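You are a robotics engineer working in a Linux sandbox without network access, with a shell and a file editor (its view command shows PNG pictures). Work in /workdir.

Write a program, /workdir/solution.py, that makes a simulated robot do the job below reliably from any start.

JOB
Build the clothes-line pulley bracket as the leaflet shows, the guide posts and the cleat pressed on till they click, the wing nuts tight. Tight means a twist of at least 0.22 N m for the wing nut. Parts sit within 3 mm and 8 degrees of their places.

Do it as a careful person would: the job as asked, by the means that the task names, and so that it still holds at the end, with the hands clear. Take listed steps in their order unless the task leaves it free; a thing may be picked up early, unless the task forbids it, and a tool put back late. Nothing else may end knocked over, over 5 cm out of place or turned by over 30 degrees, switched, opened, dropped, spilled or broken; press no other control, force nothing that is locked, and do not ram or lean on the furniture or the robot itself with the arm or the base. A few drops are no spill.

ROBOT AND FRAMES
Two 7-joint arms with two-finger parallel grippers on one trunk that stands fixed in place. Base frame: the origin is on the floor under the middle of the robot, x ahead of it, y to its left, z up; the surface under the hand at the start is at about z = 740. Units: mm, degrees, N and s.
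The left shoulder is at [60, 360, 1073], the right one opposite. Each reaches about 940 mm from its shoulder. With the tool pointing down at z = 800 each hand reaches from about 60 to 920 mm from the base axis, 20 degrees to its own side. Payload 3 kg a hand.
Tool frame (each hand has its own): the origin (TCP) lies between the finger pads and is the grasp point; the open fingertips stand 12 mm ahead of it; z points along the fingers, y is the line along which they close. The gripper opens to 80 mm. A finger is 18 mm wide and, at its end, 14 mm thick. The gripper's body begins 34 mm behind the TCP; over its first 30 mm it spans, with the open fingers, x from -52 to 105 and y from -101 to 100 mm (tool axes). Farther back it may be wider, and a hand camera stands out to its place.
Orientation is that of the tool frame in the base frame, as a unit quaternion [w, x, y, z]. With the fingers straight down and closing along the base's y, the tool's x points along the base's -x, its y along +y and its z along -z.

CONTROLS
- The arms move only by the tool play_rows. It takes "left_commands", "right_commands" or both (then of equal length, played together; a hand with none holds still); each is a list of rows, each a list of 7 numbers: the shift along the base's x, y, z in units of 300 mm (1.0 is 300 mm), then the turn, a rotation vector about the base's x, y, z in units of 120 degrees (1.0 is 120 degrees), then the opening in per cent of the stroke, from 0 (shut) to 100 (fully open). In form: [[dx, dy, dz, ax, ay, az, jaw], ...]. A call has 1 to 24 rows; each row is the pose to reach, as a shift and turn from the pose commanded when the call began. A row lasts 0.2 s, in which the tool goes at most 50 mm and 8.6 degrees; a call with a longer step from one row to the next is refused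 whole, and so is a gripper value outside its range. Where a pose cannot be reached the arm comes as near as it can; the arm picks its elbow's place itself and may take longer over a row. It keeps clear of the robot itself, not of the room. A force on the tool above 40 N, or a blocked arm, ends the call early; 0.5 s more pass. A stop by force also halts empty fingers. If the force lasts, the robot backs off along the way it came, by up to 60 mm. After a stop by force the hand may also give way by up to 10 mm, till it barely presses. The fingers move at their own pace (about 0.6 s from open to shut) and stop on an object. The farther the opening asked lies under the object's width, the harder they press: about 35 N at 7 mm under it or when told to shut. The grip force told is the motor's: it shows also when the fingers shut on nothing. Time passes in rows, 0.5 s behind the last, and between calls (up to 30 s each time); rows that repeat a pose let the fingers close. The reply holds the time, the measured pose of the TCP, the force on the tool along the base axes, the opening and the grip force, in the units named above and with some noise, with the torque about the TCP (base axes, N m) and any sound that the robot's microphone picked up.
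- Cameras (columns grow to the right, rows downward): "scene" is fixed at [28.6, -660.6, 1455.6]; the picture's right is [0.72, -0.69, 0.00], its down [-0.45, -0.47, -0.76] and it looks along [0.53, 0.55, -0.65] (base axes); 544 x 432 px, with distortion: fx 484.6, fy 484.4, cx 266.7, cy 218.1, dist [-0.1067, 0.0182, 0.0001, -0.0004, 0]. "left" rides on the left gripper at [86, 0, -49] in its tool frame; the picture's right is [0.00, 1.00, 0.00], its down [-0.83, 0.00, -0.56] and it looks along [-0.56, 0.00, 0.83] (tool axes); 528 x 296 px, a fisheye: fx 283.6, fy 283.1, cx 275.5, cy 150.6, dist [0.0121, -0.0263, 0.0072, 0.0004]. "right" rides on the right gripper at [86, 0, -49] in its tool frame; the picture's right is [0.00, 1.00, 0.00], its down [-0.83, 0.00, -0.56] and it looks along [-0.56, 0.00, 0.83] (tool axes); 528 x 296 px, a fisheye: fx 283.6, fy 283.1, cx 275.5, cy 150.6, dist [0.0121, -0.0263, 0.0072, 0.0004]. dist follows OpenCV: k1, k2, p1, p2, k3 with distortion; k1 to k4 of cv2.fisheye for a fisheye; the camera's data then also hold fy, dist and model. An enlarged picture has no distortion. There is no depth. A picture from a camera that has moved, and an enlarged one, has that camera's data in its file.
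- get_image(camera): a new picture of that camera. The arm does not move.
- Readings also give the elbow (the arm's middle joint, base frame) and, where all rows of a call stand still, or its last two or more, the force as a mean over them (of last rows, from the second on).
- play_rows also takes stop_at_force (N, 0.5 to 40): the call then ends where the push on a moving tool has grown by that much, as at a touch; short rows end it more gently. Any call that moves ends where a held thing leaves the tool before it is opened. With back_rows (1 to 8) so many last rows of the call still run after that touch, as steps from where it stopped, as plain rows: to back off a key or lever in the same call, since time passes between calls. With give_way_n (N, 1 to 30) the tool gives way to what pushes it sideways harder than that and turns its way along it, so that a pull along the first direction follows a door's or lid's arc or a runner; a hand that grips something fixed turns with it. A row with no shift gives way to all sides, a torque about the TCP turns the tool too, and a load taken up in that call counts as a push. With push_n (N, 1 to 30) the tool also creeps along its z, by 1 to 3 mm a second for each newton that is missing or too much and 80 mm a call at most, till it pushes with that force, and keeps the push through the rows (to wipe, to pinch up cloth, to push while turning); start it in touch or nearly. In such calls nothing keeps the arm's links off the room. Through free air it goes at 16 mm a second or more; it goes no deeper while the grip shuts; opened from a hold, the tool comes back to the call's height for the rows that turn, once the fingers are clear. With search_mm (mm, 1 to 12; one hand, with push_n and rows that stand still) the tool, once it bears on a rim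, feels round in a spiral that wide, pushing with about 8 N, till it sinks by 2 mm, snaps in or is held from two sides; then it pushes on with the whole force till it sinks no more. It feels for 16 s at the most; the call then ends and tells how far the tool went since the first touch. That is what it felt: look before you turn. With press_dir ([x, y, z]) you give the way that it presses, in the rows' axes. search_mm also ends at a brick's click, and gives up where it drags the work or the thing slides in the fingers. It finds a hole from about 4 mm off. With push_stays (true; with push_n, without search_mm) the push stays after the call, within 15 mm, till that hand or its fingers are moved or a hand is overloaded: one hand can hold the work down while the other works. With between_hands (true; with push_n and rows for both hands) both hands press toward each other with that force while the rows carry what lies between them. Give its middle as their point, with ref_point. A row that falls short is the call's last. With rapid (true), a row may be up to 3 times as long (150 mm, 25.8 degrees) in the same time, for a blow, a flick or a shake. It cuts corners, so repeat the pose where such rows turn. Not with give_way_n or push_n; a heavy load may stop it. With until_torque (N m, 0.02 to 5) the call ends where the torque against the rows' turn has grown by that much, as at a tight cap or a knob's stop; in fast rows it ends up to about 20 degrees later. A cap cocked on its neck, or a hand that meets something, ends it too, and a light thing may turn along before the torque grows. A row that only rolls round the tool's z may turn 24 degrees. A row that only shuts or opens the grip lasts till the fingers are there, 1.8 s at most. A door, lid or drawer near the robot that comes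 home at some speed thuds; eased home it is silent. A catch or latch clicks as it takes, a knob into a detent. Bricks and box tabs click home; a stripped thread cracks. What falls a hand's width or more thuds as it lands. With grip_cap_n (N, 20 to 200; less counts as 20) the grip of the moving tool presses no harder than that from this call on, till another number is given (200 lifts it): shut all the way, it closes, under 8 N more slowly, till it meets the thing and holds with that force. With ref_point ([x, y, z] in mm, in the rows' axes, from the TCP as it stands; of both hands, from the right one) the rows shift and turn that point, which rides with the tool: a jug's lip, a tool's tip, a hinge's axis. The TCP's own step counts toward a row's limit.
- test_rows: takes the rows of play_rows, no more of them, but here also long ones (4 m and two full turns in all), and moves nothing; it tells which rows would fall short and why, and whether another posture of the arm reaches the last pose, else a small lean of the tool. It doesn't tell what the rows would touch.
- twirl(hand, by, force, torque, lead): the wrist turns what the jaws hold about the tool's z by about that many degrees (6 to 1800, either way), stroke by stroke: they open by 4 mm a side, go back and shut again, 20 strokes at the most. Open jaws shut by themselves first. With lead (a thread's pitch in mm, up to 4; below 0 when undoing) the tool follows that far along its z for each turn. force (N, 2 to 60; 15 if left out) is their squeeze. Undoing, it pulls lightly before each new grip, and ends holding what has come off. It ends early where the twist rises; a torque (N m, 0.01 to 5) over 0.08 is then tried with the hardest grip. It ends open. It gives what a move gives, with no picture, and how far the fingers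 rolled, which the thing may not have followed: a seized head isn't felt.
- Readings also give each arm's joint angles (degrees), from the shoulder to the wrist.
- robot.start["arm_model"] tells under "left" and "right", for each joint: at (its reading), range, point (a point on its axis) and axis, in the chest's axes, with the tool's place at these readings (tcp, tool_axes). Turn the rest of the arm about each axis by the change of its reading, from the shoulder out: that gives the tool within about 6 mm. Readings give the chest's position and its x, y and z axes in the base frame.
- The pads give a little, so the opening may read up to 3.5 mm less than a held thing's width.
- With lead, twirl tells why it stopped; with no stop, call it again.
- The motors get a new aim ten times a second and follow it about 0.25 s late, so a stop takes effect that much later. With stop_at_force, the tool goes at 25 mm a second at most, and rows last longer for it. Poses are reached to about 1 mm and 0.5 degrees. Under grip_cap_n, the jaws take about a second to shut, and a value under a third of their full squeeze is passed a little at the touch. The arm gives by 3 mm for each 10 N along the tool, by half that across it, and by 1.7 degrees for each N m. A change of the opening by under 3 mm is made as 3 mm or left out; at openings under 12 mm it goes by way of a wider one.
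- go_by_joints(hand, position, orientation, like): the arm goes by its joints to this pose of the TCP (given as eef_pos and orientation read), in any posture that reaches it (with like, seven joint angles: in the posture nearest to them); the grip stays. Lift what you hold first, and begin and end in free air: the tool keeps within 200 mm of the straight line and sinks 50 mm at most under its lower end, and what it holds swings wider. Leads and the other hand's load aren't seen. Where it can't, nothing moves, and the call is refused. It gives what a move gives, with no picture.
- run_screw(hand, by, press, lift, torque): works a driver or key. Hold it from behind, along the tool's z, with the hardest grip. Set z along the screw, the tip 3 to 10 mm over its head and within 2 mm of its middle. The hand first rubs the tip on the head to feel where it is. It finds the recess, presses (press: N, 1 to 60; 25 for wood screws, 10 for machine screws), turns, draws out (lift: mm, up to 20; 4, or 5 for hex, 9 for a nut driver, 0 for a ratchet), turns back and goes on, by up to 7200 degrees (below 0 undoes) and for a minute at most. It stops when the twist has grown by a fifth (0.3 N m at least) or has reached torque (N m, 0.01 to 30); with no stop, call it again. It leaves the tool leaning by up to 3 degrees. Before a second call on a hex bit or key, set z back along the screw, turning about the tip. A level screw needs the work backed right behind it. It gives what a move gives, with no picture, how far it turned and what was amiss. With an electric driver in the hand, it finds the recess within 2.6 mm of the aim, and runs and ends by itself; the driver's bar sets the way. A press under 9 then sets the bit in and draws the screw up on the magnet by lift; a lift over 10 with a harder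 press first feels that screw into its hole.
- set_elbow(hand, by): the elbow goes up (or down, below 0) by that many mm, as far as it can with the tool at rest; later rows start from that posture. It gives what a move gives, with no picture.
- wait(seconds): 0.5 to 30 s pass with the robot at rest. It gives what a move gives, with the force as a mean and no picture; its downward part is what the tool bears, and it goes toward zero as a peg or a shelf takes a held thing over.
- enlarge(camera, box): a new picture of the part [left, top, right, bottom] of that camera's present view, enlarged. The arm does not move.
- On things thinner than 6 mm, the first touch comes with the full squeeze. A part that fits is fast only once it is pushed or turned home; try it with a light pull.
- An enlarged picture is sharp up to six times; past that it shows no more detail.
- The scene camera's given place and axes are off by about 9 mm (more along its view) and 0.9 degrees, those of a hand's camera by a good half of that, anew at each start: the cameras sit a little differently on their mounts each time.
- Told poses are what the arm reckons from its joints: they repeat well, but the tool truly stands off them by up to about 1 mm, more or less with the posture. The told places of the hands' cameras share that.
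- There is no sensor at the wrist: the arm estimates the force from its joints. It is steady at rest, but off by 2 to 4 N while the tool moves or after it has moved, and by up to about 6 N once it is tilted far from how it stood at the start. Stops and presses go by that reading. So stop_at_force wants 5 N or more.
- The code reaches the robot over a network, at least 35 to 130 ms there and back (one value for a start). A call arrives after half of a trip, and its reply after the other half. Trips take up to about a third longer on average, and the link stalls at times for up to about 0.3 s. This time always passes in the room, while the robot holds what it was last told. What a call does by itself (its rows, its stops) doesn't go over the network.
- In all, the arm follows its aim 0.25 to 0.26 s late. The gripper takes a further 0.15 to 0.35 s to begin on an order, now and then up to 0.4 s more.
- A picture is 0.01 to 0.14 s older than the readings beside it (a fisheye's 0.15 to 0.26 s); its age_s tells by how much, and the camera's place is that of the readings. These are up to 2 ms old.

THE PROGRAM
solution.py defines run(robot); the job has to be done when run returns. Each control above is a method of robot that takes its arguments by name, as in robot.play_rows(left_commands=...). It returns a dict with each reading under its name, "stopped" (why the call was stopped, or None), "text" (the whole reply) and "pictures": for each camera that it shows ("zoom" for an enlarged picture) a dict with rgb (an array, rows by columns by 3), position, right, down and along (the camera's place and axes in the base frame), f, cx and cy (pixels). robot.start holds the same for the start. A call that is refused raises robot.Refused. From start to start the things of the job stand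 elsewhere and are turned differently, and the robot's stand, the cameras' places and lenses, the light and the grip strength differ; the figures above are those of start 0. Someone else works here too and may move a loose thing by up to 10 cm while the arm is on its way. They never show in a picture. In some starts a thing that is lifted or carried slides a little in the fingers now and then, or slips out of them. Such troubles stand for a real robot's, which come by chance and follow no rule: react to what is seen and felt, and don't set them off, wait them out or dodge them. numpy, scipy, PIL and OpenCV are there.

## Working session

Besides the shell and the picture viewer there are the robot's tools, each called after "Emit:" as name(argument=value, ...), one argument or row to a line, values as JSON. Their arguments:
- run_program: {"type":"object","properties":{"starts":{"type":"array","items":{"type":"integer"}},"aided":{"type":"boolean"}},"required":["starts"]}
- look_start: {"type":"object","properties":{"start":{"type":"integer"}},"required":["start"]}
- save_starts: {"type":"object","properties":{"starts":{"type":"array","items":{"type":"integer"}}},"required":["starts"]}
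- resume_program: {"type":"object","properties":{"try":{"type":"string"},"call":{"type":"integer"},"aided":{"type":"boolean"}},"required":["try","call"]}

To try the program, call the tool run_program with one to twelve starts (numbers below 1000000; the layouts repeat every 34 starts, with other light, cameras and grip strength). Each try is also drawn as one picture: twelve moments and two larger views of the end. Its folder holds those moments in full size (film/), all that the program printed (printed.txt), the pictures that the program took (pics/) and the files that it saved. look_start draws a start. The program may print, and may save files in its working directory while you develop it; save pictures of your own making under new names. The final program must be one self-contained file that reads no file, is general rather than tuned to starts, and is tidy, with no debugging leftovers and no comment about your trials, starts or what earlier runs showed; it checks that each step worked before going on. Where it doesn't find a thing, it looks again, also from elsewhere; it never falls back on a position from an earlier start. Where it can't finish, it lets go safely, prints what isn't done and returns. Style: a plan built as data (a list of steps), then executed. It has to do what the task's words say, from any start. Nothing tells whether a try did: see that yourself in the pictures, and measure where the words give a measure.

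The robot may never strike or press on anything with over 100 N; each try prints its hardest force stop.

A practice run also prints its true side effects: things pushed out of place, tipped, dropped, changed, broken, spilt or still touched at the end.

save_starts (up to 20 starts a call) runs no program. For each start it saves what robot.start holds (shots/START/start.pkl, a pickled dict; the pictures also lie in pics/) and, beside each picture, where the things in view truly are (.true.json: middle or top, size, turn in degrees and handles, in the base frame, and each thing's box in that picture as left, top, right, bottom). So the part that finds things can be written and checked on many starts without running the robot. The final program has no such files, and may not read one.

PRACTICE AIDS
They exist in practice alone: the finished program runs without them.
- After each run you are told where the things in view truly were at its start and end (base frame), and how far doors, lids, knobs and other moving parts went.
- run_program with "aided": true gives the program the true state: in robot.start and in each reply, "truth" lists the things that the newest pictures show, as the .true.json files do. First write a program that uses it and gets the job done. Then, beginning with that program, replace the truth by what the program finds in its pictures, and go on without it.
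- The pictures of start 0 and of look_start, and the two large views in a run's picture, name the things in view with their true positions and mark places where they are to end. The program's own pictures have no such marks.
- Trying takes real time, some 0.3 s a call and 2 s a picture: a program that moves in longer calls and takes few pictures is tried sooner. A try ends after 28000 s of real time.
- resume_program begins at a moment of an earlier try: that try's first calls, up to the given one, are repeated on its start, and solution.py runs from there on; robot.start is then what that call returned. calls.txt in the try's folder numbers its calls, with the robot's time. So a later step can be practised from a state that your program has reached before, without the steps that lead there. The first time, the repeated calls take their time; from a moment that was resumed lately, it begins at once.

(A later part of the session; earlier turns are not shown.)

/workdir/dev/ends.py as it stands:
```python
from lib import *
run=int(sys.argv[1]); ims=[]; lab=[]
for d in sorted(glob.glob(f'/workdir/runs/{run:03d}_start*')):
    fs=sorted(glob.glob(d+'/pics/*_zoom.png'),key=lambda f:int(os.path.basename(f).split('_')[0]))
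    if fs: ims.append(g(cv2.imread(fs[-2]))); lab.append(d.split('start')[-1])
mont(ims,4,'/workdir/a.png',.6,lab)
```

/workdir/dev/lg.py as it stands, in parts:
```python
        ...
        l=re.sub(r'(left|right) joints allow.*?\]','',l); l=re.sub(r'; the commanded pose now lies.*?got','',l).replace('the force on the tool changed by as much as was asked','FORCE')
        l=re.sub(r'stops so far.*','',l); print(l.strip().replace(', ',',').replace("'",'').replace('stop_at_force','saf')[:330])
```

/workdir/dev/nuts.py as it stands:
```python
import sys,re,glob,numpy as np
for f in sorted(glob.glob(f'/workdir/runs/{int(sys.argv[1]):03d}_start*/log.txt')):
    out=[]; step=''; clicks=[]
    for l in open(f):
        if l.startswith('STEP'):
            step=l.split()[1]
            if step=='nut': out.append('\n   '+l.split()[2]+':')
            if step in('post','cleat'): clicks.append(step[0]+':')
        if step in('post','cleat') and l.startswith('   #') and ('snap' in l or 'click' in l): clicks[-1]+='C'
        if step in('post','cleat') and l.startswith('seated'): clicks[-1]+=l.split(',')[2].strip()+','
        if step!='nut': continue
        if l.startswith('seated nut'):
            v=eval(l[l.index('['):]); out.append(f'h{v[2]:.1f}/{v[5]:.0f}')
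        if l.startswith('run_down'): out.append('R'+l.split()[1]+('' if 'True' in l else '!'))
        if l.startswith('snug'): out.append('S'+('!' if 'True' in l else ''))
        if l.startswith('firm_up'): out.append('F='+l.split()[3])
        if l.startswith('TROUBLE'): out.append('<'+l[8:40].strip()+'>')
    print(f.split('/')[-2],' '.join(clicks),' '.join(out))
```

Emit:
run_program(
  starts=[198,188,205,209,211,212,213,214,223,217,224,231],
)

```text
start 198: the program ran to its end; ended at 2009 s after 1517 calls; force stops 0; side effects: none; picture: runs/037_start198/film.png
truly, at the start (base frame, mm): pulley bracket arm middle [590.0, 182.0, 771.0], turned -88.0 degrees; keeper bar middle [700.0, 150.0, 758.0], turned -90.0 degrees; flanged bush middle [790.0, 80.0, 751.0], turned 117.0 degrees; line pulley middle [908.0, 517.0, 748.0], turned 157.0 degrees; flanged bush middle [485.0, 14.0, 751.0], turned 4.0 degrees; line pulley middle [794.0, 534.0, 748.0], turned 33.0 degrees; flanged bush middle [793.0, -21.0, 751.0], turned -38.0 degrees; line pulley middle [461.0, 437.0, 748.0], turned 85.0 degrees; flanged bush middle [648.0, -97.0, 751.0], turned 59.0 degrees; line pulley middle [714.0, 589.0, 748.0], turned 84.0 degrees; wing nut middle [916.0, -199.0, 748.0], turned -118.0 degrees; wing nut middle [843.0, -77.0, 748.0], turned 131.0 degrees; wing nut middle [593.0, -70.0, 748.0], turned 9.0 degrees; wing nut middle [724.0, -138.0, 748.0], turned -4.0 degrees; guide post middle [768.0, 282.0, 747.0], turned 72.0 degrees; guide post middle [608.0, 578.0, 747.0], turned -159.0 degrees
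truly, at the end (base frame, mm): pulley bracket arm middle [590.0, 182.0, 771.0], turned -88.0 degrees; keeper bar middle [590.0, 181.0, 786.0], turned -89.0 degrees; flanged bush middle [587.0, 301.0, 771.0], turned 85.0 degrees; line pulley middle [594.0, 60.0, 771.0], turned -61.0 degrees; flanged bush middle [589.0, 221.0, 771.0], turned 4.0 degrees; line pulley middle [589.0, 220.0, 771.0], turned -58.0 degrees; flanged bush middle [594.0, 61.0, 771.0], turned 27.0 degrees; line pulley middle [586.0, 300.0, 771.0], turned -5.0 degrees; flanged bush middle [592.0, 141.0, 771.0], turned 90.0 degrees; line pulley middle [591.0, 140.0, 771.0], turned -6.0 degrees; wing nut middle [594.0, 61.0, 800.0], turned 49.0 degrees; wing nut middle [592.0, 141.0, 800.0], turned 60.0 degrees; wing nut middle [587.0, 300.0, 800.0], turned 97.0 degrees; wing nut middle [589.0, 220.0, 800.0], turned 90.0 degrees; guide post middle [588.0, 260.0, 771.0], turned -179.0 degrees; guide post middle [593.0, 101.0, 771.0], turned -150.0 degrees
nut at 120 mm: the fingers did not get the nut
The pulley bracket is built.
1517 2009.1

start 188: the program ran to its end; ended at 1999 s after 1478 calls; force stops 0; side effects: none; picture: runs/037_start188/film.png
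truly, at the start (base frame, mm): pulley bracket arm middle [538.0, 117.0, 771.0], turned -89.0 degrees; keeper bar middle [645.0, 98.0, 758.0], turned -81.0 degrees; flanged bush middle [567.0, -161.0, 751.0], turned 97.0 degrees; line pulley middle [562.0, 425.0, 748.0], turned 17.0 degrees; flanged bush middle [718.0, -56.0, 751.0], turned 6.0 degrees; line pulley middle [919.0, 404.0, 748.0], turned -61.0 degrees; flanged bush middle [614.0, -177.0, 751.0], turned 32.0 degrees; line pulley middle [399.0, 255.0, 748.0], turned 21.0 degrees; flanged bush middle [711.0, -226.0, 751.0], turned -136.0 degrees; line pulley middle [826.0, 492.0, 748.0], turned 67.0 degrees; wing nut middle [662.0, -136.0, 748.0], turned 87.0 degrees; wing nut middle [438.0, 118.0, 748.0], turned -91.0 degrees; wing nut middle [442.0, -43.0, 748.0], turned -30.0 degrees; wing nut middle [580.0, -235.0, 748.0], turned 175.0 degrees; guide post middle [687.0, 302.0, 747.0], turned -81.0 degrees; guide post middle [622.0, 474.0, 747.0], turned 155.0 degrees
truly, at the end (base frame, mm): pulley bracket arm middle [542.0, 120.0, 771.0], turned -90.0 degrees; keeper bar middle [541.0, 119.0, 786.0], turned -90.0 degrees; flanged bush middle [542.0, 239.0, 771.0], turned 113.0 degrees; line pulley middle [542.0, 159.0, 771.0], turned -90.0 degrees; flanged bush middle [542.0, 79.0, 771.0], turned -100.0 degrees; line pulley middle [542.0, 79.0, 771.0], turned 74.0 degrees; flanged bush middle [542.0, 159.0, 771.0], turned 66.0 degrees; line pulley middle [542.0, 239.0, 771.0], turned 35.0 degrees; flanged bush middle [543.0, -1.0, 771.0], turned -102.0 degrees; line pulley middle [543.0, -1.0, 771.0], turned -24.0 degrees; wing nut middle [542.0, 79.0, 800.0], turned 53.0 degrees; wing nut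 middle [541.0, 239.0, 800.0], turned -108.0 degrees; wing nut middle [542.0, 159.0, 800.0], turned 59.0 degrees; wing nut middle [542.0, -1.0, 800.0], turned 50.0 degrees; guide post middle [541.0, 199.0, 771.0], turned -106.0 degrees; guide post middle [542.0, 119.0, 771.0], turned -122.0 degrees
post at 80 mm: a post is no longer where it was
bush at -120 mm: the bush slipped out
The pulley bracket is built.
1478 1999.2

start 205: the program ran to its end; ended at 1936 s after 1448 calls; force stops 0; side effects: none; picture: runs/037_start205/film.png
truly, at the start (base frame, mm): pulley bracket arm middle [456.0, -14.0, 771.0], turned -78.0 degrees; keeper bar middle [627.0, 13.0, 758.0], turned -103.0 degrees; flanged bush middle [880.0, -262.0, 751.0], turned 16.0 degrees; line pulley middle [593.0, 374.0, 748.0], turned -27.0 degrees; flanged bush middle [602.0, -353.0, 751.0], turned -3.0 degrees; line pulley middle [731.0, 216.0, 748.0], turned -168.0 degrees; flanged bush middle [402.0, -347.0, 751.0], turned -109.0 degrees; line pulley middle [617.0, 278.0, 748.0], turned -32.0 degrees; flanged bush middle [535.0, -262.0, 751.0], turned -70.0 degrees; line pulley middle [796.0, 401.0, 748.0], turned 48.0 degrees; wing nut middle [643.0, -288.0, 748.0], turned 125.0 degrees; wing nut middle [668.0, -382.0, 748.0], turned -84.0 degrees; wing nut middle [720.0, 138.0, 748.0], turned -17.0 degrees; wing nut middle [725.0, -195.0, 748.0], turned 55.0 degrees; guide post middle [724.0, 290.0, 747.0], turned 115.0 degrees; guide post middle [451.0, 239.0, 747.0], turned 112.0 degrees
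truly, at the end (base frame, mm): pulley bracket arm middle [455.0, -13.0, 771.0], turned -78.0 degrees; keeper bar middle [454.0, -13.0, 786.0], turned -79.0 degrees; line pulley middle [463.0, -53.0, 771.0], turned -87.0 degrees; flanged bush middle [463.0, -53.0, 771.0], turned 57.0 degrees; line pulley middle [447.0, 26.0, 771.0], turned 147.0 degrees; line pulley middle [432.0, 105.0, 771.0], turned -44.0 degrees; flanged bush middle [431.0, 104.0, 771.0], turned -25.0 degrees; line pulley middle [479.0, -131.0, 771.0], turned -12.0 degrees; wing nut middle [463.0, -53.0, 800.0], turned 52.0 degrees; wing nut middle [479.0, -131.0, 800.0], turned 45.0 degrees; wing nut middle [431.0, 104.0, 800.0], turned 71.0 degrees; wing nut middle [447.0, 26.0, 800.0], turned 58.0 degrees; guide post middle [471.0, -92.0, 771.0], turned -151.0 degrees; guide post middle [439.0, 65.0, 771.0], turned -134.0 degrees; guide post middle [455.0, -13.0, 771.0], turned -136.0 degrees; line cleat middle [490.0, -186.0, 773.0], turned 102.0 degrees
cleat at 176 mm: the fingers did not get the cleat
The pulley bracket is built.
1448 1935.7

start 209: the program ran to its end; ended at 2042 s after 1462 calls; force stops 1, the hardest at 51 N; side effects: none; picture: runs/037_start209/film.png
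truly, at the start (base frame, mm): pulley bracket arm middle [545.0, 1.0, 771.0], turned -90.0 degrees; keeper bar middle [667.0, -22.0, 758.0], turned -86.0 degrees; flanged bush middle [450.0, 114.0, 751.0], turned 170.0 degrees; line pulley middle [613.0, 283.0, 748.0], turned -173.0 degrees; flanged bush middle [741.0, -134.0, 751.0], turned 18.0 degrees; line pulley middle [408.0, 271.0, 748.0], turned 90.0 degrees; flanged bush middle [464.0, -95.0, 751.0], turned 48.0 degrees; line pulley middle [792.0, 307.0, 748.0], turned -93.0 degrees; flanged bush middle [815.0, -290.0, 751.0], turned -143.0 degrees; line pulley middle [672.0, 364.0, 748.0], turned 168.0 degrees; wing nut middle [640.0, 181.0, 748.0], turned -28.0 degrees; wing nut middle [682.0, -228.0, 748.0], turned 64.0 degrees; wing nut middle [740.0, -2.0, 748.0], turned -165.0 degrees; wing nut middle [681.0, -379.0, 748.0], turned 110.0 degrees; guide post middle [733.0, 131.0, 747.0], turned 178.0 degrees; guide post middle [548.0, 307.0, 747.0], turned 58.0 degrees
truly, at the end (base frame, mm): pulley bracket arm middle [547.0, 0.0, 771.0], turned -92.0 degrees; keeper bar middle [547.0, -1.0, 786.0], turned -93.0 degrees; flanged bush middle [552.0, 119.0, 771.0], turned 169.0 degrees; line pulley middle [552.0, 119.0, 771.0], turned 94.0 degrees; flanged bush middle [545.0, -41.0, 771.0], turned 45.0 degrees; line pulley middle [548.0, 39.0, 771.0], turned 102.0 degrees; flanged bush middle [548.0, 39.0, 771.0], turned 61.0 degrees; line pulley middle [542.0, -121.0, 771.0], turned -155.0 degrees; flanged bush middle [542.0, -120.0, 771.0], turned -131.0 degrees; line pulley middle [546.0, -41.0, 771.0], turned 90.0 degrees; wing nut middle [552.0, 119.0, 800.0], turned -103.0 degrees; wing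 nut middle [545.0, -41.0, 800.0], turned -138.0 degrees; wing nut middle [549.0, 39.0, 800.0], turned -105.0 degrees; wing nut middle [542.0, -120.0, 800.0], turned -139.0 degrees; guide post middle [551.0, 79.0, 771.0], turned -122.0 degrees; guide post middle [547.0, -1.0, 771.0], turned -54.0 degrees
post at 0 mm: the fingers did not get the post
bush at -120 mm: the bush slipped out
The pulley bracket is built.
1462 2042.2

start 211: the program ran to its end; ended at 2254 s after 1630 calls; force stops 0; side effects: none; picture: runs/037_start211/film.png
truly, at the start (base frame, mm): pulley bracket arm middle [492.0, -14.0, 771.0], turned -95.0 degrees; keeper bar middle [626.0, -27.0, 758.0], turned -90.0 degrees; flanged bush middle [498.0, -294.0, 751.0], turned -161.0 degrees; line pulley middle [546.0, 248.0, 748.0], turned 158.0 degrees; flanged bush middle [511.0, -388.0, 751.0], turned 108.0 degrees; line pulley middle [437.0, 373.0, 748.0], turned 105.0 degrees; flanged bush middle [759.0, -230.0, 751.0], turned 81.0 degrees; line pulley middle [682.0, 283.0, 748.0], turned 134.0 degrees; flanged bush middle [429.0, -260.0, 751.0], turned -152.0 degrees; line pulley middle [715.0, 401.0, 748.0], turned 87.0 degrees; wing nut middle [679.0, -383.0, 748.0], turned -51.0 degrees; wing nut middle [812.0, -277.0, 748.0], turned 11.0 degrees; wing nut middle [697.0, -114.0, 748.0], turned 62.0 degrees; wing nut middle [730.0, -386.0, 748.0], turned 105.0 degrees; guide post middle [886.0, 276.0, 747.0], turned 125.0 degrees; guide post middle [500.0, 407.0, 747.0], turned -90.0 degrees
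truly, at the end (base frame, mm): pulley bracket arm middle [495.0, -12.0, 771.0], turned -95.0 degrees; keeper bar middle [495.0, -13.0, 786.0], turned -95.0 degrees; flanged bush middle [491.0, -53.0, 771.0], turned -133.0 degrees; line pulley middle [505.0, 107.0, 771.0], turned 143.0 degrees; flanged bush middle [485.0, -133.0, 771.0], turned -3.0 degrees; line pulley middle [492.0, -53.0, 771.0], turned 30.0 degrees; flanged bush middle [498.0, 27.0, 771.0], turned 114.0 degrees; line pulley middle [499.0, 27.0, 771.0], turned 59.0 degrees; flanged bush middle [505.0, 106.0, 771.0], turned -153.0 degrees; line pulley middle [486.0, -133.0, 771.0], turned -3.0 degrees; wing nut middle [492.0, -53.0, 800.0], turned 49.0 degrees; wing nut middle [498.0, 27.0, 800.0], turned 57.0 degrees; wing nut middle [505.0, 106.0, 800.0], turned 61.0 degrees; wing nut middle [485.0, -133.0, 800.0], turned 38.0 degrees; guide post middle [495.0, -13.0, 771.0], turned -92.0 degrees; guide post middle [502.0, 67.0, 771.0], turned -105.0 degrees
post at 80 mm: the fingers did not get the post
bush at 40 mm: the bush slipped out
cleat at 176 mm: the cleat slipped out
The pulley bracket is built.
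1630 2254.4

start 212: the program ran to its end; ended at 1972 s after 1460 calls; force stops 1, the hardest at 40 N; side effects: none; picture: runs/037_start212/film.png
truly, at the start (base frame, mm): pulley bracket arm middle [554.0, 120.0, 771.0], turned -89.0 degrees; keeper bar middle [652.0, 100.0, 758.0], turned -92.0 degrees; flanged bush middle [739.0, 99.0, 751.0], turned 61.0 degrees; line pulley middle [401.0, 434.0, 748.0], turned -85.0 degrees; flanged bush middle [854.0, -246.0, 751.0], turned -21.0 degrees; line pulley middle [659.0, 381.0, 748.0], turned 0.0 degrees; flanged bush middle [434.0, 94.0, 751.0], turned -178.0 degrees; line pulley middle [785.0, 531.0, 748.0], turned -161.0 degrees; flanged bush middle [607.0, -209.0, 751.0], turned 24.0 degrees; line pulley middle [754.0, 356.0, 748.0], turned -162.0 degrees; wing nut middle [724.0, 20.0, 748.0], turned -136.0 degrees; wing nut middle [736.0, -204.0, 748.0], turned -95.0 degrees; wing nut middle [706.0, -132.0, 748.0], turned 11.0 degrees; wing nut middle [641.0, -112.0, 748.0], turned -103.0 degrees; guide post middle [490.0, 409.0, 747.0], turned -94.0 degrees; guide post middle [748.0, 454.0, 747.0], turned -156.0 degrees
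truly, at the end (base frame, mm): pulley bracket arm middle [557.0, 120.0, 771.0], turned -91.0 degrees; keeper bar middle [557.0, 119.0, 786.0], turned -91.0 degrees; flanged bush middle [558.0, 159.0, 771.0], turned 29.0 degrees; line pulley middle [557.0, 79.0, 771.0], turned -176.0 degrees; flanged bush middle [555.0, -1.0, 771.0], turned 5.0 degrees; line pulley middle [560.0, 239.0, 771.0], turned -79.0 degrees; flanged bush middle [560.0, 239.0, 771.0], turned 163.0 degrees; line pulley middle [555.0, -2.0, 771.0], turned 107.0 degrees; flanged bush middle [557.0, 79.0, 771.0], turned 52.0 degrees; line pulley middle [558.0, 160.0, 771.0], turned 122.0 degrees; wing nut middle [560.0, 239.0, 800.0], turned -87.0 degrees; wing nut middle [555.0, -1.0, 800.0], turned 47.0 degrees; wing nut middle [556.0, 79.0, 800.0], turned 53.0 degrees; wing nut middle [558.0, 159.0, 800.0], turned 58.0 degrees; guide post middle [557.0, 119.0, 771.0], turned -92.0 degrees; guide post middle [556.0, 39.0, 771.0], turned -106.0 degrees
bush at 120 mm: the bush slipped out
The pulley bracket is built.
1460 1972.1

start 213: the program ran to its end; ended at 2068 s after 1547 calls; force stops 0; side effects: none; picture: runs/037_start213/film.png
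truly, at the start (base frame, mm): pulley bracket arm middle [441.0, 135.0, 771.0], turned 121.0 degrees; keeper bar middle [670.0, 23.0, 758.0], turned -77.0 degrees; flanged bush middle [756.0, -210.0, 751.0], turned 16.0 degrees; line pulley middle [889.0, 340.0, 748.0], turned -131.0 degrees; flanged bush middle [533.0, -92.0, 751.0], turned 101.0 degrees; line pulley middle [731.0, 262.0, 748.0], turned 155.0 degrees; flanged bush middle [762.0, -95.0, 751.0], turned -103.0 degrees; line pulley middle [452.0, 411.0, 748.0], turned -27.0 degrees; flanged bush middle [644.0, -223.0, 751.0], turned 130.0 degrees; line pulley middle [644.0, 322.0, 748.0], turned 103.0 degrees; wing nut middle [758.0, 182.0, 748.0], turned 60.0 degrees; wing nut middle [464.0, -259.0, 748.0], turned 78.0 degrees; wing nut middle [755.0, -6.0, 748.0], turned -33.0 degrees; wing nut middle [711.0, -306.0, 748.0], turned 74.0 degrees; guide post middle [634.0, 262.0, 747.0], turned -52.0 degrees; guide post middle [708.0, 501.0, 747.0], turned -74.0 degrees
truly, at the end (base frame, mm): pulley bracket arm middle [449.0, 130.0, 771.0], turned 119.0 degrees; keeper bar middle [448.0, 131.0, 786.0], turned -61.0 degrees; flanged bush middle [389.0, 236.0, 771.0], turned 88.0 degrees; line pulley middle [389.0, 236.0, 771.0], turned -108.0 degrees; flanged bush middle [507.0, 26.0, 771.0], turned 129.0 degrees; line pulley middle [428.0, 166.0, 771.0], turned 123.0 degrees; flanged bush middle [468.0, 96.0, 771.0], turned -29.0 degrees; line pulley middle [468.0, 96.0, 771.0], turned -73.0 degrees; flanged bush middle [428.0, 166.0, 771.0], turned -160.0 degrees; line pulley middle [508.0, 26.0, 771.0], turned 56.0 degrees; wing nut middle [507.0, 26.0, 800.0], turned -116.0 degrees; wing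 nut middle [428.0, 166.0, 800.0], turned 82.0 degrees; wing nut middle [468.0, 96.0, 800.0], turned -104.0 degrees; wing nut middle [389.0, 235.0, 800.0], turned 91.0 degrees; guide post middle [448.0, 131.0, 771.0], turned -139.0 degrees; guide post middle [409.0, 201.0, 771.0], turned -135.0 degrees
pulley at 120 mm: no pulley was found
nut at -40 mm: the nut slipped out
nut at 40 mm: the nut slipped out
The pulley bracket is built.
1547 2068.0

start 214: the program ran to its end; ended at 1918 s after 1434 calls; force stops 0; side effects: none; picture: runs/037_start214/film.png
truly, at the start (base frame, mm): pulley bracket arm middle [533.0, 33.0, 771.0], turned -86.0 degrees; keeper bar middle [650.0, 50.0, 758.0], turned -90.0 degrees; flanged bush middle [425.0, -255.0, 751.0], turned -47.0 degrees; line pulley middle [720.0, 232.0, 748.0], turned 7.0 degrees; flanged bush middle [739.0, -369.0, 751.0], turned 141.0 degrees; line pulley middle [718.0, 464.0, 748.0], turned -121.0 degrees; flanged bush middle [715.0, -112.0, 751.0], turned -44.0 degrees; line pulley middle [723.0, 338.0, 748.0], turned 37.0 degrees; flanged bush middle [827.0, -260.0, 751.0], turned -121.0 degrees; line pulley middle [558.0, 355.0, 748.0], turned 14.0 degrees; wing nut middle [540.0, -217.0, 748.0], turned 36.0 degrees; wing nut middle [780.0, -217.0, 748.0], turned 106.0 degrees; wing nut middle [724.0, -273.0, 748.0], turned 6.0 degrees; wing nut middle [713.0, 126.0, 748.0], turned 59.0 degrees; guide post middle [701.0, 70.0, 747.0], turned -36.0 degrees; guide post middle [500.0, 412.0, 747.0], turned -23.0 degrees
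truly, at the end (base frame, mm): pulley bracket arm middle [533.0, 32.0, 771.0], turned -87.0 degrees; keeper bar middle [533.0, 32.0, 786.0], turned -87.0 degrees; flanged bush middle [531.0, 71.0, 771.0], turned -32.0 degrees; line pulley middle [531.0, 71.0, 771.0], turned -53.0 degrees; flanged bush middle [535.0, -9.0, 771.0], turned -175.0 degrees; line pulley middle [540.0, -88.0, 771.0], turned 138.0 degrees; flanged bush middle [526.0, 151.0, 771.0], turned 0.0 degrees; line pulley middle [536.0, -9.0, 771.0], turned -39.0 degrees; flanged bush middle [540.0, -88.0, 771.0], turned -73.0 degrees; line pulley middle [526.0, 151.0, 771.0], turned -62.0 degrees; wing nut middle [531.0, 71.0, 800.0], turned 63.0 degrees; wing nut middle [535.0, -9.0, 800.0], turned 50.0 degrees; wing nut middle [540.0, -88.0, 800.0], turned 44.0 degrees; wing nut middle [526.0, 151.0, 800.0], turned 81.0 degrees; guide post middle [533.0, 31.0, 771.0], turned 15.0 degrees; guide post middle [529.0, 111.0, 771.0], turned -119.0 degrees
The pulley bracket is built.
1434 1917.7

start 223: the program ran to its end; ended at 1905 s after 1388 calls; force stops 0; side effects: none; picture: runs/037_start223/film.png
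truly, at the start (base frame, mm): pulley bracket arm middle [549.0, -39.0, 771.0], turned -92.0 degrees; keeper bar middle [652.0, -90.0, 758.0], turned -85.0 degrees; flanged bush middle [454.0, -117.0, 751.0], turned 180.0 degrees; line pulley middle [445.0, 290.0, 748.0], turned 10.0 degrees; flanged bush middle [388.0, -293.0, 751.0], turned 100.0 degrees; line pulley middle [626.0, 253.0, 748.0], turned -61.0 degrees; flanged bush middle [751.0, -134.0, 751.0], turned -91.0 degrees; line pulley middle [745.0, 329.0, 748.0], turned 101.0 degrees; flanged bush middle [763.0, -366.0, 751.0], turned 98.0 degrees; line pulley middle [795.0, 243.0, 748.0], turned -80.0 degrees; wing nut middle [710.0, -301.0, 748.0], turned 92.0 degrees; wing nut middle [522.0, -366.0, 748.0], turned -87.0 degrees; wing nut middle [716.0, 43.0, 748.0], turned -6.0 degrees; wing nut middle [716.0, -205.0, 748.0], turned -86.0 degrees; guide post middle [667.0, 176.0, 747.0], turned 77.0 degrees; guide post middle [749.0, 171.0, 747.0], turned -136.0 degrees
truly, at the end (base frame, mm): pulley bracket arm middle [552.0, -38.0, 771.0], turned -93.0 degrees; keeper bar middle [551.0, -40.0, 786.0], turned -93.0 degrees; flanged bush middle [557.0, 80.0, 771.0], turned 173.0 degrees; line pulley middle [554.0, 1.0, 771.0], turned -55.0 degrees; line pulley middle [557.0, 81.0, 771.0], turned -150.0 degrees; flanged bush middle [554.0, 0.0, 771.0], turned -61.0 degrees; line pulley middle [546.0, -160.0, 771.0], turned 17.0 degrees; flanged bush middle [546.0, -160.0, 771.0], turned 144.0 degrees; line pulley middle [550.0, -80.0, 771.0], turned -154.0 degrees; wing nut middle [554.0, 0.0, 800.0], turned 51.0 degrees; wing nut middle [550.0, -79.0, 800.0], turned 43.0 degrees; wing nut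 middle [546.0, -159.0, 800.0], turned 40.0 degrees; wing nut middle [558.0, 80.0, 800.0], turned 59.0 degrees; guide post middle [552.0, -39.0, 771.0], turned 159.0 degrees; guide post middle [548.0, -119.0, 771.0], turned 134.0 degrees; guide post middle [556.0, 40.0, 771.0], turned 150.0 degrees
bar at 0 mm: the bar slipped out
The pulley bracket is built.
1388 1904.7

start 217: the program ran to its end; ended at 2141 s after 1517 calls; force stops 1, the hardest at 40 N; side effects: none; picture: runs/037_start217/film.png
truly, at the start (base frame, mm): pulley bracket arm middle [545.0, -49.0, 771.0], turned -89.0 degrees; keeper bar middle [661.0, -49.0, 758.0], turned -100.0 degrees; flanged bush middle [379.0, -224.0, 751.0], turned -97.0 degrees; line pulley middle [661.0, 328.0, 748.0], turned -91.0 degrees; flanged bush middle [708.0, -404.0, 751.0], turned 122.0 degrees; line pulley middle [813.0, 371.0, 748.0], turned -175.0 degrees; flanged bush middle [757.0, -311.0, 751.0], turned -163.0 degrees; line pulley middle [622.0, 235.0, 748.0], turned 88.0 degrees; flanged bush middle [714.0, -339.0, 751.0], turned 107.0 degrees; line pulley middle [840.0, 261.0, 748.0], turned 167.0 degrees; wing nut middle [873.0, -316.0, 748.0], turned 26.0 degrees; wing nut middle [397.0, -21.0, 748.0], turned -102.0 degrees; wing nut middle [640.0, -251.0, 748.0], turned 77.0 degrees; wing nut middle [422.0, -270.0, 748.0], turned -18.0 degrees; guide post middle [516.0, 322.0, 747.0], turned 118.0 degrees; guide post middle [710.0, 269.0, 747.0], turned 122.0 degrees
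truly, at the end (base frame, mm): pulley bracket arm middle [548.0, -51.0, 771.0], turned -91.0 degrees; keeper bar middle [547.0, -52.0, 786.0], turned -91.0 degrees; flanged bush middle [550.0, 68.0, 771.0], turned -81.0 degrees; line pulley middle [548.0, -12.0, 771.0], turned 165.0 degrees; flanged bush middle [545.0, -172.0, 771.0], turned 180.0 degrees; line pulley middle [545.0, -172.0, 771.0], turned 107.0 degrees; flanged bush middle [548.0, -12.0, 771.0], turned -141.0 degrees; line pulley middle [550.0, 68.0, 771.0], turned -3.0 degrees; flanged bush middle [547.0, -92.0, 771.0], turned 151.0 degrees; line pulley middle [547.0, -92.0, 771.0], turned 148.0 degrees; wing nut middle [545.0, -172.0, 800.0], turned 34.0 degrees; wing nut middle [550.0, 68.0, 800.0], turned -103.0 degrees; wing nut middle [549.0, -12.0, 800.0], turned 48.0 degrees; wing nut middle [547.0, -92.0, 800.0], turned 46.0 degrees; guide post middle [546.0, -132.0, 771.0], turned -133.0 degrees; guide post middle [548.0, -52.0, 771.0], turned -152.0 degrees
pulley at -40 mm: the pulley slipped out
The pulley bracket is built.
1517 2140.7

start 224: the program ran to its end; ended at 1968 s after 1443 calls; force stops 0; side effects: none; picture: runs/037_start224/film.png
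truly, at the start (base frame, mm): pulley bracket arm middle [452.0, 17.0, 771.0], turned 93.0 degrees; keeper bar middle [616.0, 26.0, 758.0], turned -103.0 degrees; flanged bush middle [853.0, -310.0, 751.0], turned -50.0 degrees; line pulley middle [652.0, 367.0, 748.0], turned -105.0 degrees; flanged bush middle [658.0, -308.0, 751.0], turned 163.0 degrees; line pulley middle [395.0, 355.0, 748.0], turned -79.0 degrees; flanged bush middle [688.0, -259.0, 751.0], turned 101.0 degrees; line pulley middle [574.0, 273.0, 748.0], turned 99.0 degrees; flanged bush middle [889.0, -229.0, 751.0], turned -163.0 degrees; line pulley middle [722.0, 239.0, 748.0], turned 96.0 degrees; wing nut middle [714.0, -355.0, 748.0], turned -94.0 degrees; wing nut middle [767.0, -210.0, 748.0], turned 23.0 degrees; wing nut middle [715.0, 90.0, 748.0], turned 57.0 degrees; wing nut middle [618.0, -163.0, 748.0], turned -63.0 degrees; guide post middle [626.0, 210.0, 747.0], turned 46.0 degrees; guide post middle [671.0, 478.0, 747.0], turned -87.0 degrees
truly, at the end (base frame, mm): pulley bracket arm middle [450.0, 16.0, 771.0], turned 92.0 degrees; keeper bar middle [450.0, 17.0, 786.0], turned -88.0 degrees; flanged bush middle [446.0, 137.0, 771.0], turned 11.0 degrees; line pulley middle [446.0, 137.0, 771.0], turned 179.0 degrees; flanged bush middle [452.0, -23.0, 771.0], turned -116.0 degrees; line pulley middle [449.0, 57.0, 771.0], turned -65.0 degrees; flanged bush middle [454.0, -103.0, 771.0], turned 147.0 degrees; line pulley middle [454.0, -103.0, 771.0], turned 33.0 degrees; flanged bush middle [449.0, 57.0, 771.0], turned 127.0 degrees; line pulley middle [452.0, -23.0, 771.0], turned 34.0 degrees; wing nut middle [446.0, 137.0, 800.0], turned -111.0 degrees;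 wing nut middle [449.0, 57.0, 800.0], turned -120.0 degrees; wing nut middle [451.0, -23.0, 800.0], turned 64.0 degrees; wing nut middle [454.0, -103.0, 800.0], turned -139.0 degrees; guide post middle [453.0, -63.0, 771.0], turned -151.0 degrees; guide post middle [448.0, 97.0, 771.0], turned -154.0 degrees
The pulley bracket is built.
1443 1968.3

start 231: the program ran to its end; ended at 2084 s after 1587 calls; force stops 1, the hardest at 40 N; side effects: none; picture: runs/037_start231/film.png
truly, at the start (base frame, mm): pulley bracket arm middle [445.0, 35.0, 771.0], turned 88.0 degrees; keeper bar middle [650.0, 0.0, 758.0], turned -90.0 degrees; flanged bush middle [540.0, -101.0, 751.0], turned -172.0 degrees; line pulley middle [541.0, 394.0, 748.0], turned 7.0 degrees; flanged bush middle [792.0, -242.0, 751.0], turned -94.0 degrees; line pulley middle [817.0, 306.0, 748.0], turned -67.0 degrees; flanged bush middle [600.0, -141.0, 751.0], turned 122.0 degrees; line pulley middle [781.0, 391.0, 748.0], turned -95.0 degrees; flanged bush middle [580.0, -276.0, 751.0], turned 25.0 degrees; line pulley middle [556.0, 269.0, 748.0], turned -39.0 degrees; wing nut middle [650.0, -238.0, 748.0], turned -29.0 degrees; wing nut middle [554.0, -220.0, 748.0], turned 167.0 degrees; wing nut middle [421.0, -271.0, 748.0], turned 91.0 degrees; wing nut middle [726.0, -289.0, 748.0], turned -85.0 degrees; guide post middle [585.0, 182.0, 747.0], turned -106.0 degrees; guide post middle [651.0, 392.0, 747.0], turned -153.0 degrees
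truly, at the end (base frame, mm): pulley bracket arm middle [443.0, 36.0, 771.0], turned 87.0 degrees; keeper bar middle [444.0, 37.0, 786.0], turned -93.0 degrees; flanged bush middle [438.0, -83.0, 771.0], turned -99.0 degrees; line pulley middle [442.0, -3.0, 771.0], turned -61.0 degrees; line pulley middle [445.0, 77.0, 771.0], turned -82.0 degrees; flanged bush middle [441.0, -3.0, 771.0], turned 148.0 degrees; line pulley middle [449.0, 157.0, 771.0], turned 175.0 degrees; flanged bush middle [445.0, 77.0, 771.0], turned 52.0 degrees; line pulley middle [438.0, -83.0, 771.0], turned -99.0 degrees; wing nut middle [441.0, -3.0, 800.0], turned 60.0 degrees; wing nut middle [437.0, -83.0, 800.0], turned 54.0 degrees; wing nut middle [448.0, 157.0, 800.0], turned -117.0 degrees; wing nut middle [445.0, 77.0, 800.0], turned 59.0 degrees; guide post middle [439.0, -43.0, 771.0], turned -166.0 degrees; guide post middle [446.0, 117.0, 771.0], turned -60.0 degrees; guide post middle [443.0, 37.0, 771.0], turned 164.0 degrees
bush at 40 mm: the bush slipped out
nut at -40 mm: the nut slipped out
The pulley bracket is built.
1587 2083.9
```

```bash
cd /workdir/dev; python3 ends.py 37 2>&1 | tail -3; python3 nuts.py 037 2>&1 | cut -c1-200 | tail -14; python3 pr.py 037 | cut -c1-160
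```

```text
   -40.0: h7.2/8 R5 h4.5/126 R5 h1.4/131 S h0.8/115 S! h0.3/166 F=0.49 h0.4/148 F=0.56 h0.3/143 
   40.0: h7.7/1 R5 h4.9/121 R5 h1.6/124 R1 h1.0/125 S! h0.4/161 F=0.63 h0.6/135 
   120.0: h7.9/174 R5 h5.0/112 R5 h1.9/114 R1 h1.1/115 S! h0.6/156 F=0.57 h0.4/133
037_start224 p:1.8,C0.4, p:1.7,C0.5, p:1.3,C0.5, c:1.4,C-0.1, 
   -120.0: h7.2/-1 R5 h4.1/120 R5 h1.0/127 S h0.4/115 S! h-0.1/155 F=0.49 h0.1/128 
   -40.0: h6.6/15 R5 h4.2/137 R5 h1.0/143 S h0.2/131 S! h0.0/-2 F=0.70 h0.1/152 
   40.0: h6.5/13 R5 h3.8/134 R4 h1.4/140 S h0.8/128 S h0.3/134 S! h0.0/174 F=0.56 h-0.3/148 
   120.0: h7.5/17 R5 h4.7/140 R5 h1.8/146 R1 h1.0/152 S! h0.7/171 F=0.69 h0.5/157
037_start231 p:1.3,C0.2, p:1.4,C0.3, p:1.3,C0.2, c:1.1,C-0.4, 
   -120.0: h6.7/6 R5 h4.0/128 R4 h1.4/135 S h0.8/118 S h0.1/114 S! h-0.8/166 F=0.51 h-0.3/145 
   -40.0: <856 the nut slipped out> 
   -40.0: h6.5/12 R5 h3.8/135 R4 h1.3/141 S h0.7/126 S h-0.1/122 S! h-0.1/-3 F=0.51 h-0.5/152 
   40.0: h6.1/17 R5 h3.9/140 R4 h1.2/146 S h0.6/132 S h0.0/128 S! h-0.3/173 F=0.59 h-0.3/151 
   120.0: h7.3/22 R5 h4.7/139 R5 h1.7/146 R1 h1.1/147 S! h-0.6/-3 F=0.63 h0.4/155
188 plh1.7 20N l4 o0.6 | plh1.5 22N l6 o0.8 | plh2.4 12N l3 o0.9 | crh1.5 21N l5 o0.7
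198 plh1.9 13N l5 o0.9 | plh1.9 14N l5 o0.6 | plh1.9 20N l5 o0.6 | crh1.1 20N l6 o0.9
205 plh1.3 24N l6 o0.1 | plh1.5 27N l6 o0.4 | plh1.6 25N l6 o0.5 | crh1.6 16N l5 o0.9
209 plh1.2 30N l7 o0.3! | plh0.9 26N l8 o1.1 | crh1.6 13N l5 o1.0
211 prh1.6 25N l7 o0.5 | plh1.3 25N l7 o0.6 | prh1.0 14N l4 o0.2 | crh1.4 24N l5 o0.5
212 prh1.7 24N l8 o0.7 | plh1.5 20N l5 o0.8 | plh1.5 19N l6 o0.3 | crh1.6 22N l6 o1.2
213 plh0.9 23N l6 o0.7 | plh1.6 23N l4 o0.7 | crh1.0 24N l7 o0.6
214 plh1.5 21N l5 o2.4 | prh1.6 22N l7 o0.6 | plh1.5 20N l6 o0.9 | crh1.4 14N l5 o0.6
217 prh1.6 11N l2 o2.7 | plh1.4 18N l6 o0.6 | plh2.0 12N l5 o0.8 | crh1.7 20N l5 o1.1
223 plh1.6 20N l5 o0.4 | prh1.7 -2N l0 o0.2 | plh1.8 19N l7 o0.6 | crh1.9 22N l7 o2.0
224 plh1.8 26N l6 o0.3 | plh1.7 19N l5 o0.8 | plh1.3 13N l1 o1.6 | crh1.4 19N l7 o0.6
231 plh1.3 13N l5 o0.4 | prh1.4 14N l6 o0.8 | plh1.3 21N l6 o0.7 | crh1.1 18N l5 o0.6
```

View /workdir/a.png

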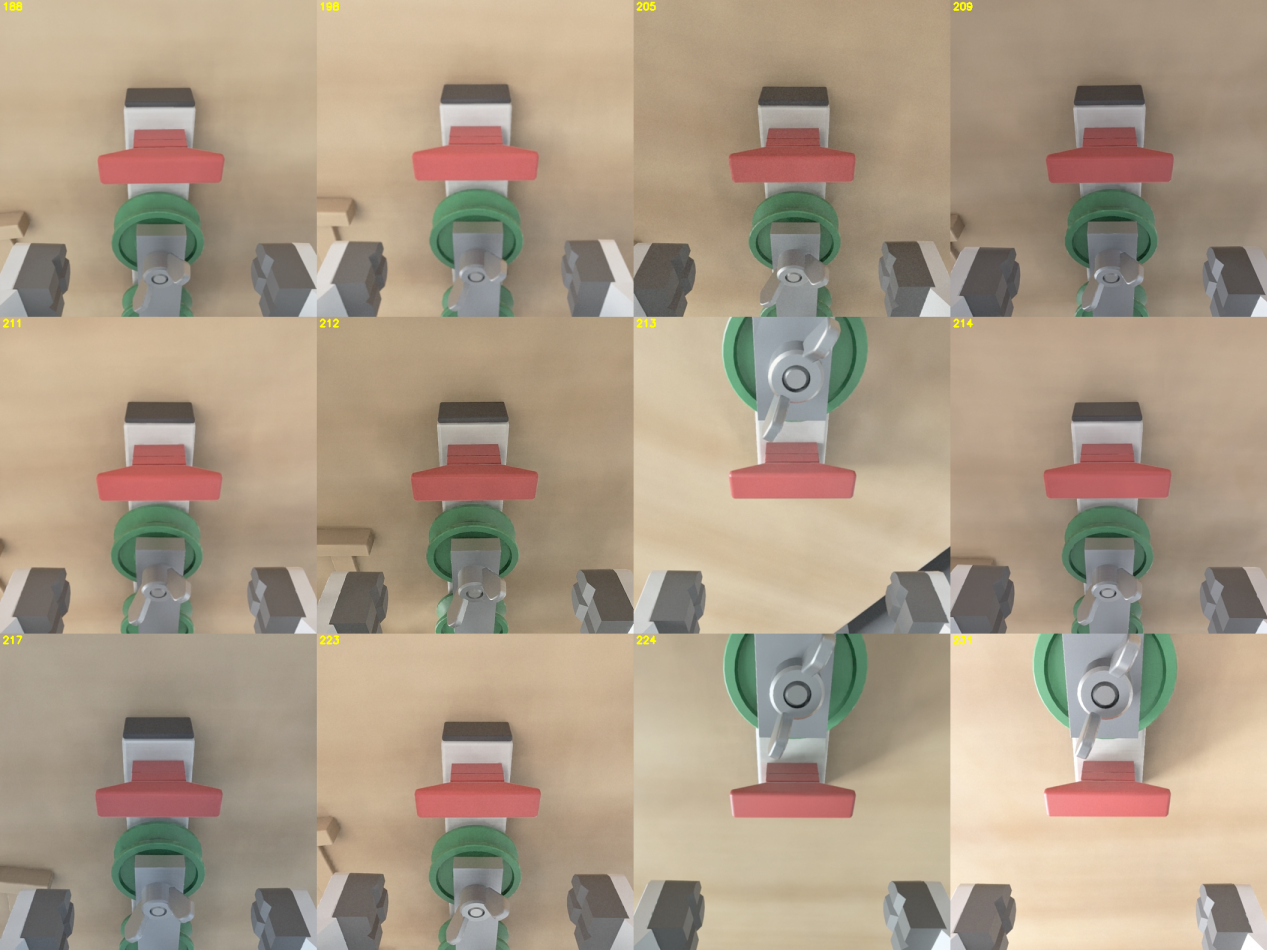

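```bash
cd /workdir/dev; python3 nuts.py 037 2>&1 | grep '^037' | cut -c1-120; cd ../runs; for d in 037*; do echo -n "$d: "; awk '/^firm_up/{t=t (t?">":"") $4} /^STEP/{if(t)printf "%s ",t; t=""} END{print t}' $d/log.txt; done; grep -c snap 037*/log.txt | tr '\n' ' '; grep -h "its limit\|crack\|REFUSED" 037*/log.txt | cut -c1-220
```

```text
037_start188 p:1.7,C0.4, p:1.5,C0.4, p: p:2.4,C0.9, c:1.5,C0.2, 
037_start198 p:1.9,C0.6, p:1.9,C0.5, p:1.9,C0.9, c:1.1,C-0.1, 
037_start205 p:1.3,C0.5, p:1.5,C0.4, p:1.6,C0.3, c: c:1.6,C0.3, 
037_start209 p:1.2,C0.3, p: p:0.9,C0.1, p:C0.5, c:1.6,C0.4, 
037_start211 p:1.6,C0.2, p:1.3,C0.4, p: p:1.0,C0.2, c: c:1.4,C0.2, 
037_start212 p:1.7,C0.4, p:1.5,C0.4, p:1.5,C0.7, c:1.6,C0.2, 
037_start213 p:0.9,C-0.2, p:1.6,C0.4, p:C0.4, c:1.0,C-0.2, 
037_start214 p:1.5,C0.4, p:1.6,C0.3, p:1.5,C0.6, c:1.4,C-0.1, 
037_start217 p:1.6,C0.3, p:1.4,C0.5, p:2.0,C0.4, c:1.7,C0.0, 
037_start223 p:1.6,C0.5, p:1.7,C0.5, p:1.8,C0.5, c:1.9,C0.5, 
037_start224 p:1.8,C0.4, p:1.7,C0.5, p:1.3,C0.5, c:1.4,C-0.1, 
037_start231 p:1.3,C0.2, p:1.4,C0.3, p:1.3,C0.2, c:1.1,C-0.4, 
037_start188: 0.56 0.64 0.51>0.67 0.59 
037_start198: 0.56 0.66 0.58 0.74 
037_start205: 0.55 0.81 0.54 0.59 
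037_start209: 0.51 0.56 0.60 0.73 
037_start211: 0.59 0.47 0.45>0.55 0.53 
037_start212: 0.62 0.56 0.67 0.57 
037_start213: 0.54 0.58 0.62 0.53 
037_start214: 0.48 0.66 0.61 0.58 
037_start217: 0.63 0.63 0.61 0.61 
037_start223: 0.57 0.49>0.56 0.63 0.57 
037_start224: 0.49 0.70 0.56 0.69 
037_start231: 0.51 0.51 0.59 0.63 
037_start188/log.txt:4 037_start198/log.txt:4 037_start205/log.txt:4 037_start209/log.txt:4 037_start211/log.txt:4 037_start212/log.txt:4 037_start213/log.txt:4 037_start214/log.txt:4 037_start217/log.txt:4 037_start223/log.txt:4 037_start224/log.txt:4 037_start231/log.txt:4    #117 154.6 l play3  p=[546.5, 80.8, 793.6] F=[-1.7, -0.1, 1.3] M=-0.06 w=0.3 g=0.1 stopped in row 2 (left hand): the force on the tool passed its limit at 51 N (the readings are from after the stop); the commanded pos
   #135 go_by_joints REFUSED it found no way there; nothing moved [535.2898322965117, 425.6981566859392, 890.0] [-27.719683779712422, 31.542459529708694, 6.901788196964747, 107.62365161071061, 29.773549687067444, 91.6849
   #136 go_by_joints REFUSED it found no way there; nothing moved [535.2898322965117, 425.6981566859392, 890.0] [-27.719683779712422, 31.542459529708694, 6.901788196964747, 107.62365161071061, 29.773549687067444, 91.6849
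   #137 go_by_joints REFUSED it found no way there; nothing moved [420.0, 425.6981566859392, 980.0] [-31.590596301105226, 7.071211598887849, 5.028813654029196, 129.19970096475527, 28.011777770933907, 96.85212467313583, 2
   #138 go_by_joints REFUSED it found no way there; nothing moved [420.0, 425.6981566859392, 980.0] [-31.590596301105226, 7.071211598887849, 5.028813654029196, 129.19970096475527, 28.011777770933907, 96.85212467313583, 2
   #241 go_by_joints REFUSED it found no way there; nothing moved [417.69815668593907, 279.2898322965116, 890.0] [-6.860830391352683, 19.20990067183953, 6.1237736862649355, 127.59859712891033, 23.357144661668897, 88.2516
   #357 461.4 r play1  p=[852.9, -247.8, 757.7] F=[-0.9, -0.7, 0.6] M=0.07 w=13.2 g=33.6 stopped in row 1 (right hand): the force on the tool passed its limit at 40 N (the readings are from after the stop); the commanded
   #1223 1712.4 r play1  p=[870.2, -319.1, 758.6] F=[1.9, -2.3, 1.1] M=0.29 w=10.6 g=37.3 stopped in row 1 (right hand): the force on the tool passed its limit at 40 N (the readings are from after the stop); the commande
   #320 go_by_joints REFUSED it found no way there; nothing moved [627.9999999999999, -297.5729490168752, 890.0] [33.42041996088473, 31.39416344459549, -14.67474970154764, 109.10372519306884, -45.47914050171733, 70.48427
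   #55 go_by_joints REFUSED it found no way there; nothing moved [442.57966459302327, 324.00000000000006, 890.0] [3.0677058575670606, 25.84371513085606, 0.5727091441292436, 115.69906721635203, 2.959808496736329, 97.38565
   #120 143.4 l play10 {'stop_at_force': 6} p=[555.6, 107.8, 753.5] F=[-1.6, 0.4, 1.4] M=0.17 w=20.6 g=40.5 stopped in row 10 (left hand): the force on the tool passed its limit at 40 N (the readings are from after the s
```

```bash
cd /workdir/runs; for s in 198 205 209 211; do echo == $s; grep -B9 -A60 'TROUBLE.*did not get the' 037_start$s/log.txt | awk '/TROUBLE/{f=1} !f&&/^(measure|pick)|stop_at|play1 /{print} f&&/^(TROUBLE|survey|measure )/{print; n++} n>=3{exit}' | sed 's/stops so far.*//' | cut -c1-330; done
```

```text
== 198
measure nut True 0.96 (922.4,-203.3,748.4|yaw-117.9 lean90.0 to152)
   #1203 1561.5 r play1  p=[906.8, -193.5, 890.1] F=[0.3, -1.0, 2.9] M=-0.06 w=53.6 g=0.2  
   #1205 1565.4 r play10 {'stop_at_force': 7.0} p=[903.0, -193.4, 756.1] F=[-0.1, -1.6, 3.3] M=0.1 w=53.6 g=0.0  
   #1206 1567.0 r play1  p=[902.9, -193.1, 756.3] F=[0.2, -1.4, 3.1] M=0.02 w=0.0 g=32.4  
   #1207 1568.3 r play1  p=[902.9, -193.1, 756.3] F=[0.1, -1.4, 3.1] M=0.02 w=53.6 g=0.0  
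TROUBLE 1207 the fingers did not get the nut
survey (587.9,176.8,740.0|yaw-88.4 lean0.0 to0) cleat:0.93@654,-171/90 nut:0.72@941,-210/90 nut:0.55@890,-548/120
measure nut True 0.86 (947.8,-217.6,748.4|yaw-125.8 lean90.0 to144)
== 205
measure cleat True 0.95 (635.0,-196.5,747.5|yaw-6.1 lean90.0 to-96)
   #1347 1796.3 r play1  p=[630.6, -220.5, 889.9] F=[0.3, -2.5, 0.6] M=-0.13 w=69.4 g=0.0  
   #1349 1800.2 r play10 {'stop_at_force': 7.0} p=[632.0, -222.2, 755.5] F=[-1.5, -2.3, 0.8] M=0.05 w=69.4 g=0.1  
   #1350 1801.5 r play1  p=[632.1, -222.2, 755.6] F=[-1.5, -2.3, 0.8] M=0.05 w=0.0 g=30.6  
   #1351 1802.9 r play1  p=[632.0, -222.2, 755.6] F=[-1.4, -2.2, 0.7] M=0.06 w=69.8 g=0.1  
TROUBLE 1351 the fingers did not get the cleat
survey (453.3,-14.6,740.0|yaw-78.5 lean0.0 to0) cleat:0.65@601,-286/90
measure cleat True 0.95 (604.6,-272.6,747.5|yaw-10.8 lean90.0 to-101)
== 209
measure post True 0.94 (538.8,313.4,747.0|yaw57.4 lean90.0 to-33)
   #132 168.6 l play1  p=[553.6, 302.7, 890.1] F=[-1.1, -0.7, -0.1] M=0.01 w=28.8 g=0.1  
   #134 172.6 l play10 {'stop_at_force': 7.0} p=[554.4, 303.3, 755.2] F=[-0.8, -2.0, 0.4] M=0.11 w=28.8 g=0.1  
   #135 174.1 l play1  p=[554.4, 303.4, 755.2] F=[-0.8, -2.1, 0.4] M=0.11 w=0.0 g=37.8  
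   #136 175.3 l play1  p=[554.4, 303.4, 755.2] F=[-0.8, -2.1, 0.4] M=0.11 w=29.1 g=0.0  
TROUBLE 136 the fingers did not get the post
survey (543.0,-0.0,740.0|yaw-89.8 lean0.0 to0) bar:1.00@664,-22/0 pulley:0.93@669,364/0 nut:0.91@679,-228/90 bush:0.90@738,-134/0 post:0.87@571,357/90 nut:0.87@679,-378/90 pulley:0.86@611,283/0 pulley:0.86@790,306/0 bush:0.86@463,-94/0 pulley:0.86@406,271/0 nut:0.83@637,180/90 nut:0.81@738,-2/90 bush:0.77@448,115/0 bush:0.76@813
measure post True 0.92 (562.4,357.0,747.0|yaw89.7 lean90.0 to-0)
== 211
measure post True 0.81 (414.5,276.3,740.0|yaw0.0 lean0.0 to0)
   #257 322.5 r play1  p=[413.9, 277.6, 889.9] F=[1.5, 0.5, 0.1] M=0.0 w=28.6 g=0.0  
   #259 326.5 r play10 {'stop_at_force': 7.0} p=[415.0, 276.1, 757.2] F=[0.3, -0.4, 1.1] M=0.11 w=28.6 g=0.1  
   #260 327.8 r play1  p=[415.0, 276.0, 757.1] F=[0.2, -0.4, 1.1] M=0.1 w=0.0 g=29.8  
   #261 329.0 r play1  p=[415.0, 276.0, 757.1] F=[0.2, -0.3, 1.1] M=0.11 w=28.9 g=0.0  
TROUBLE 261 the fingers did not get the post
survey (490.9,-15.0,740.0|yaw-94.5 lean0.0 to0) bar:1.00@625,-27/0 pulley:0.94@712,400/0 pulley:0.93@679,283/0 pulley:0.92@544,248/0 pulley:0.92@434,373/0 cleat:0.92@654,-223/90 nut:0.90@696,-115/90 bush:0.88@428,-260/0 post:0.86@432,204/0 nut:0.84@729,-386/90 nut:0.83@678,-382/90 bush:0.82@496,-292/180 nut:0.80@810,-276/90 bush
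measure post True 0.82 (432.9,203.8,740.0|yaw0.0 lean0.0 to0)
```

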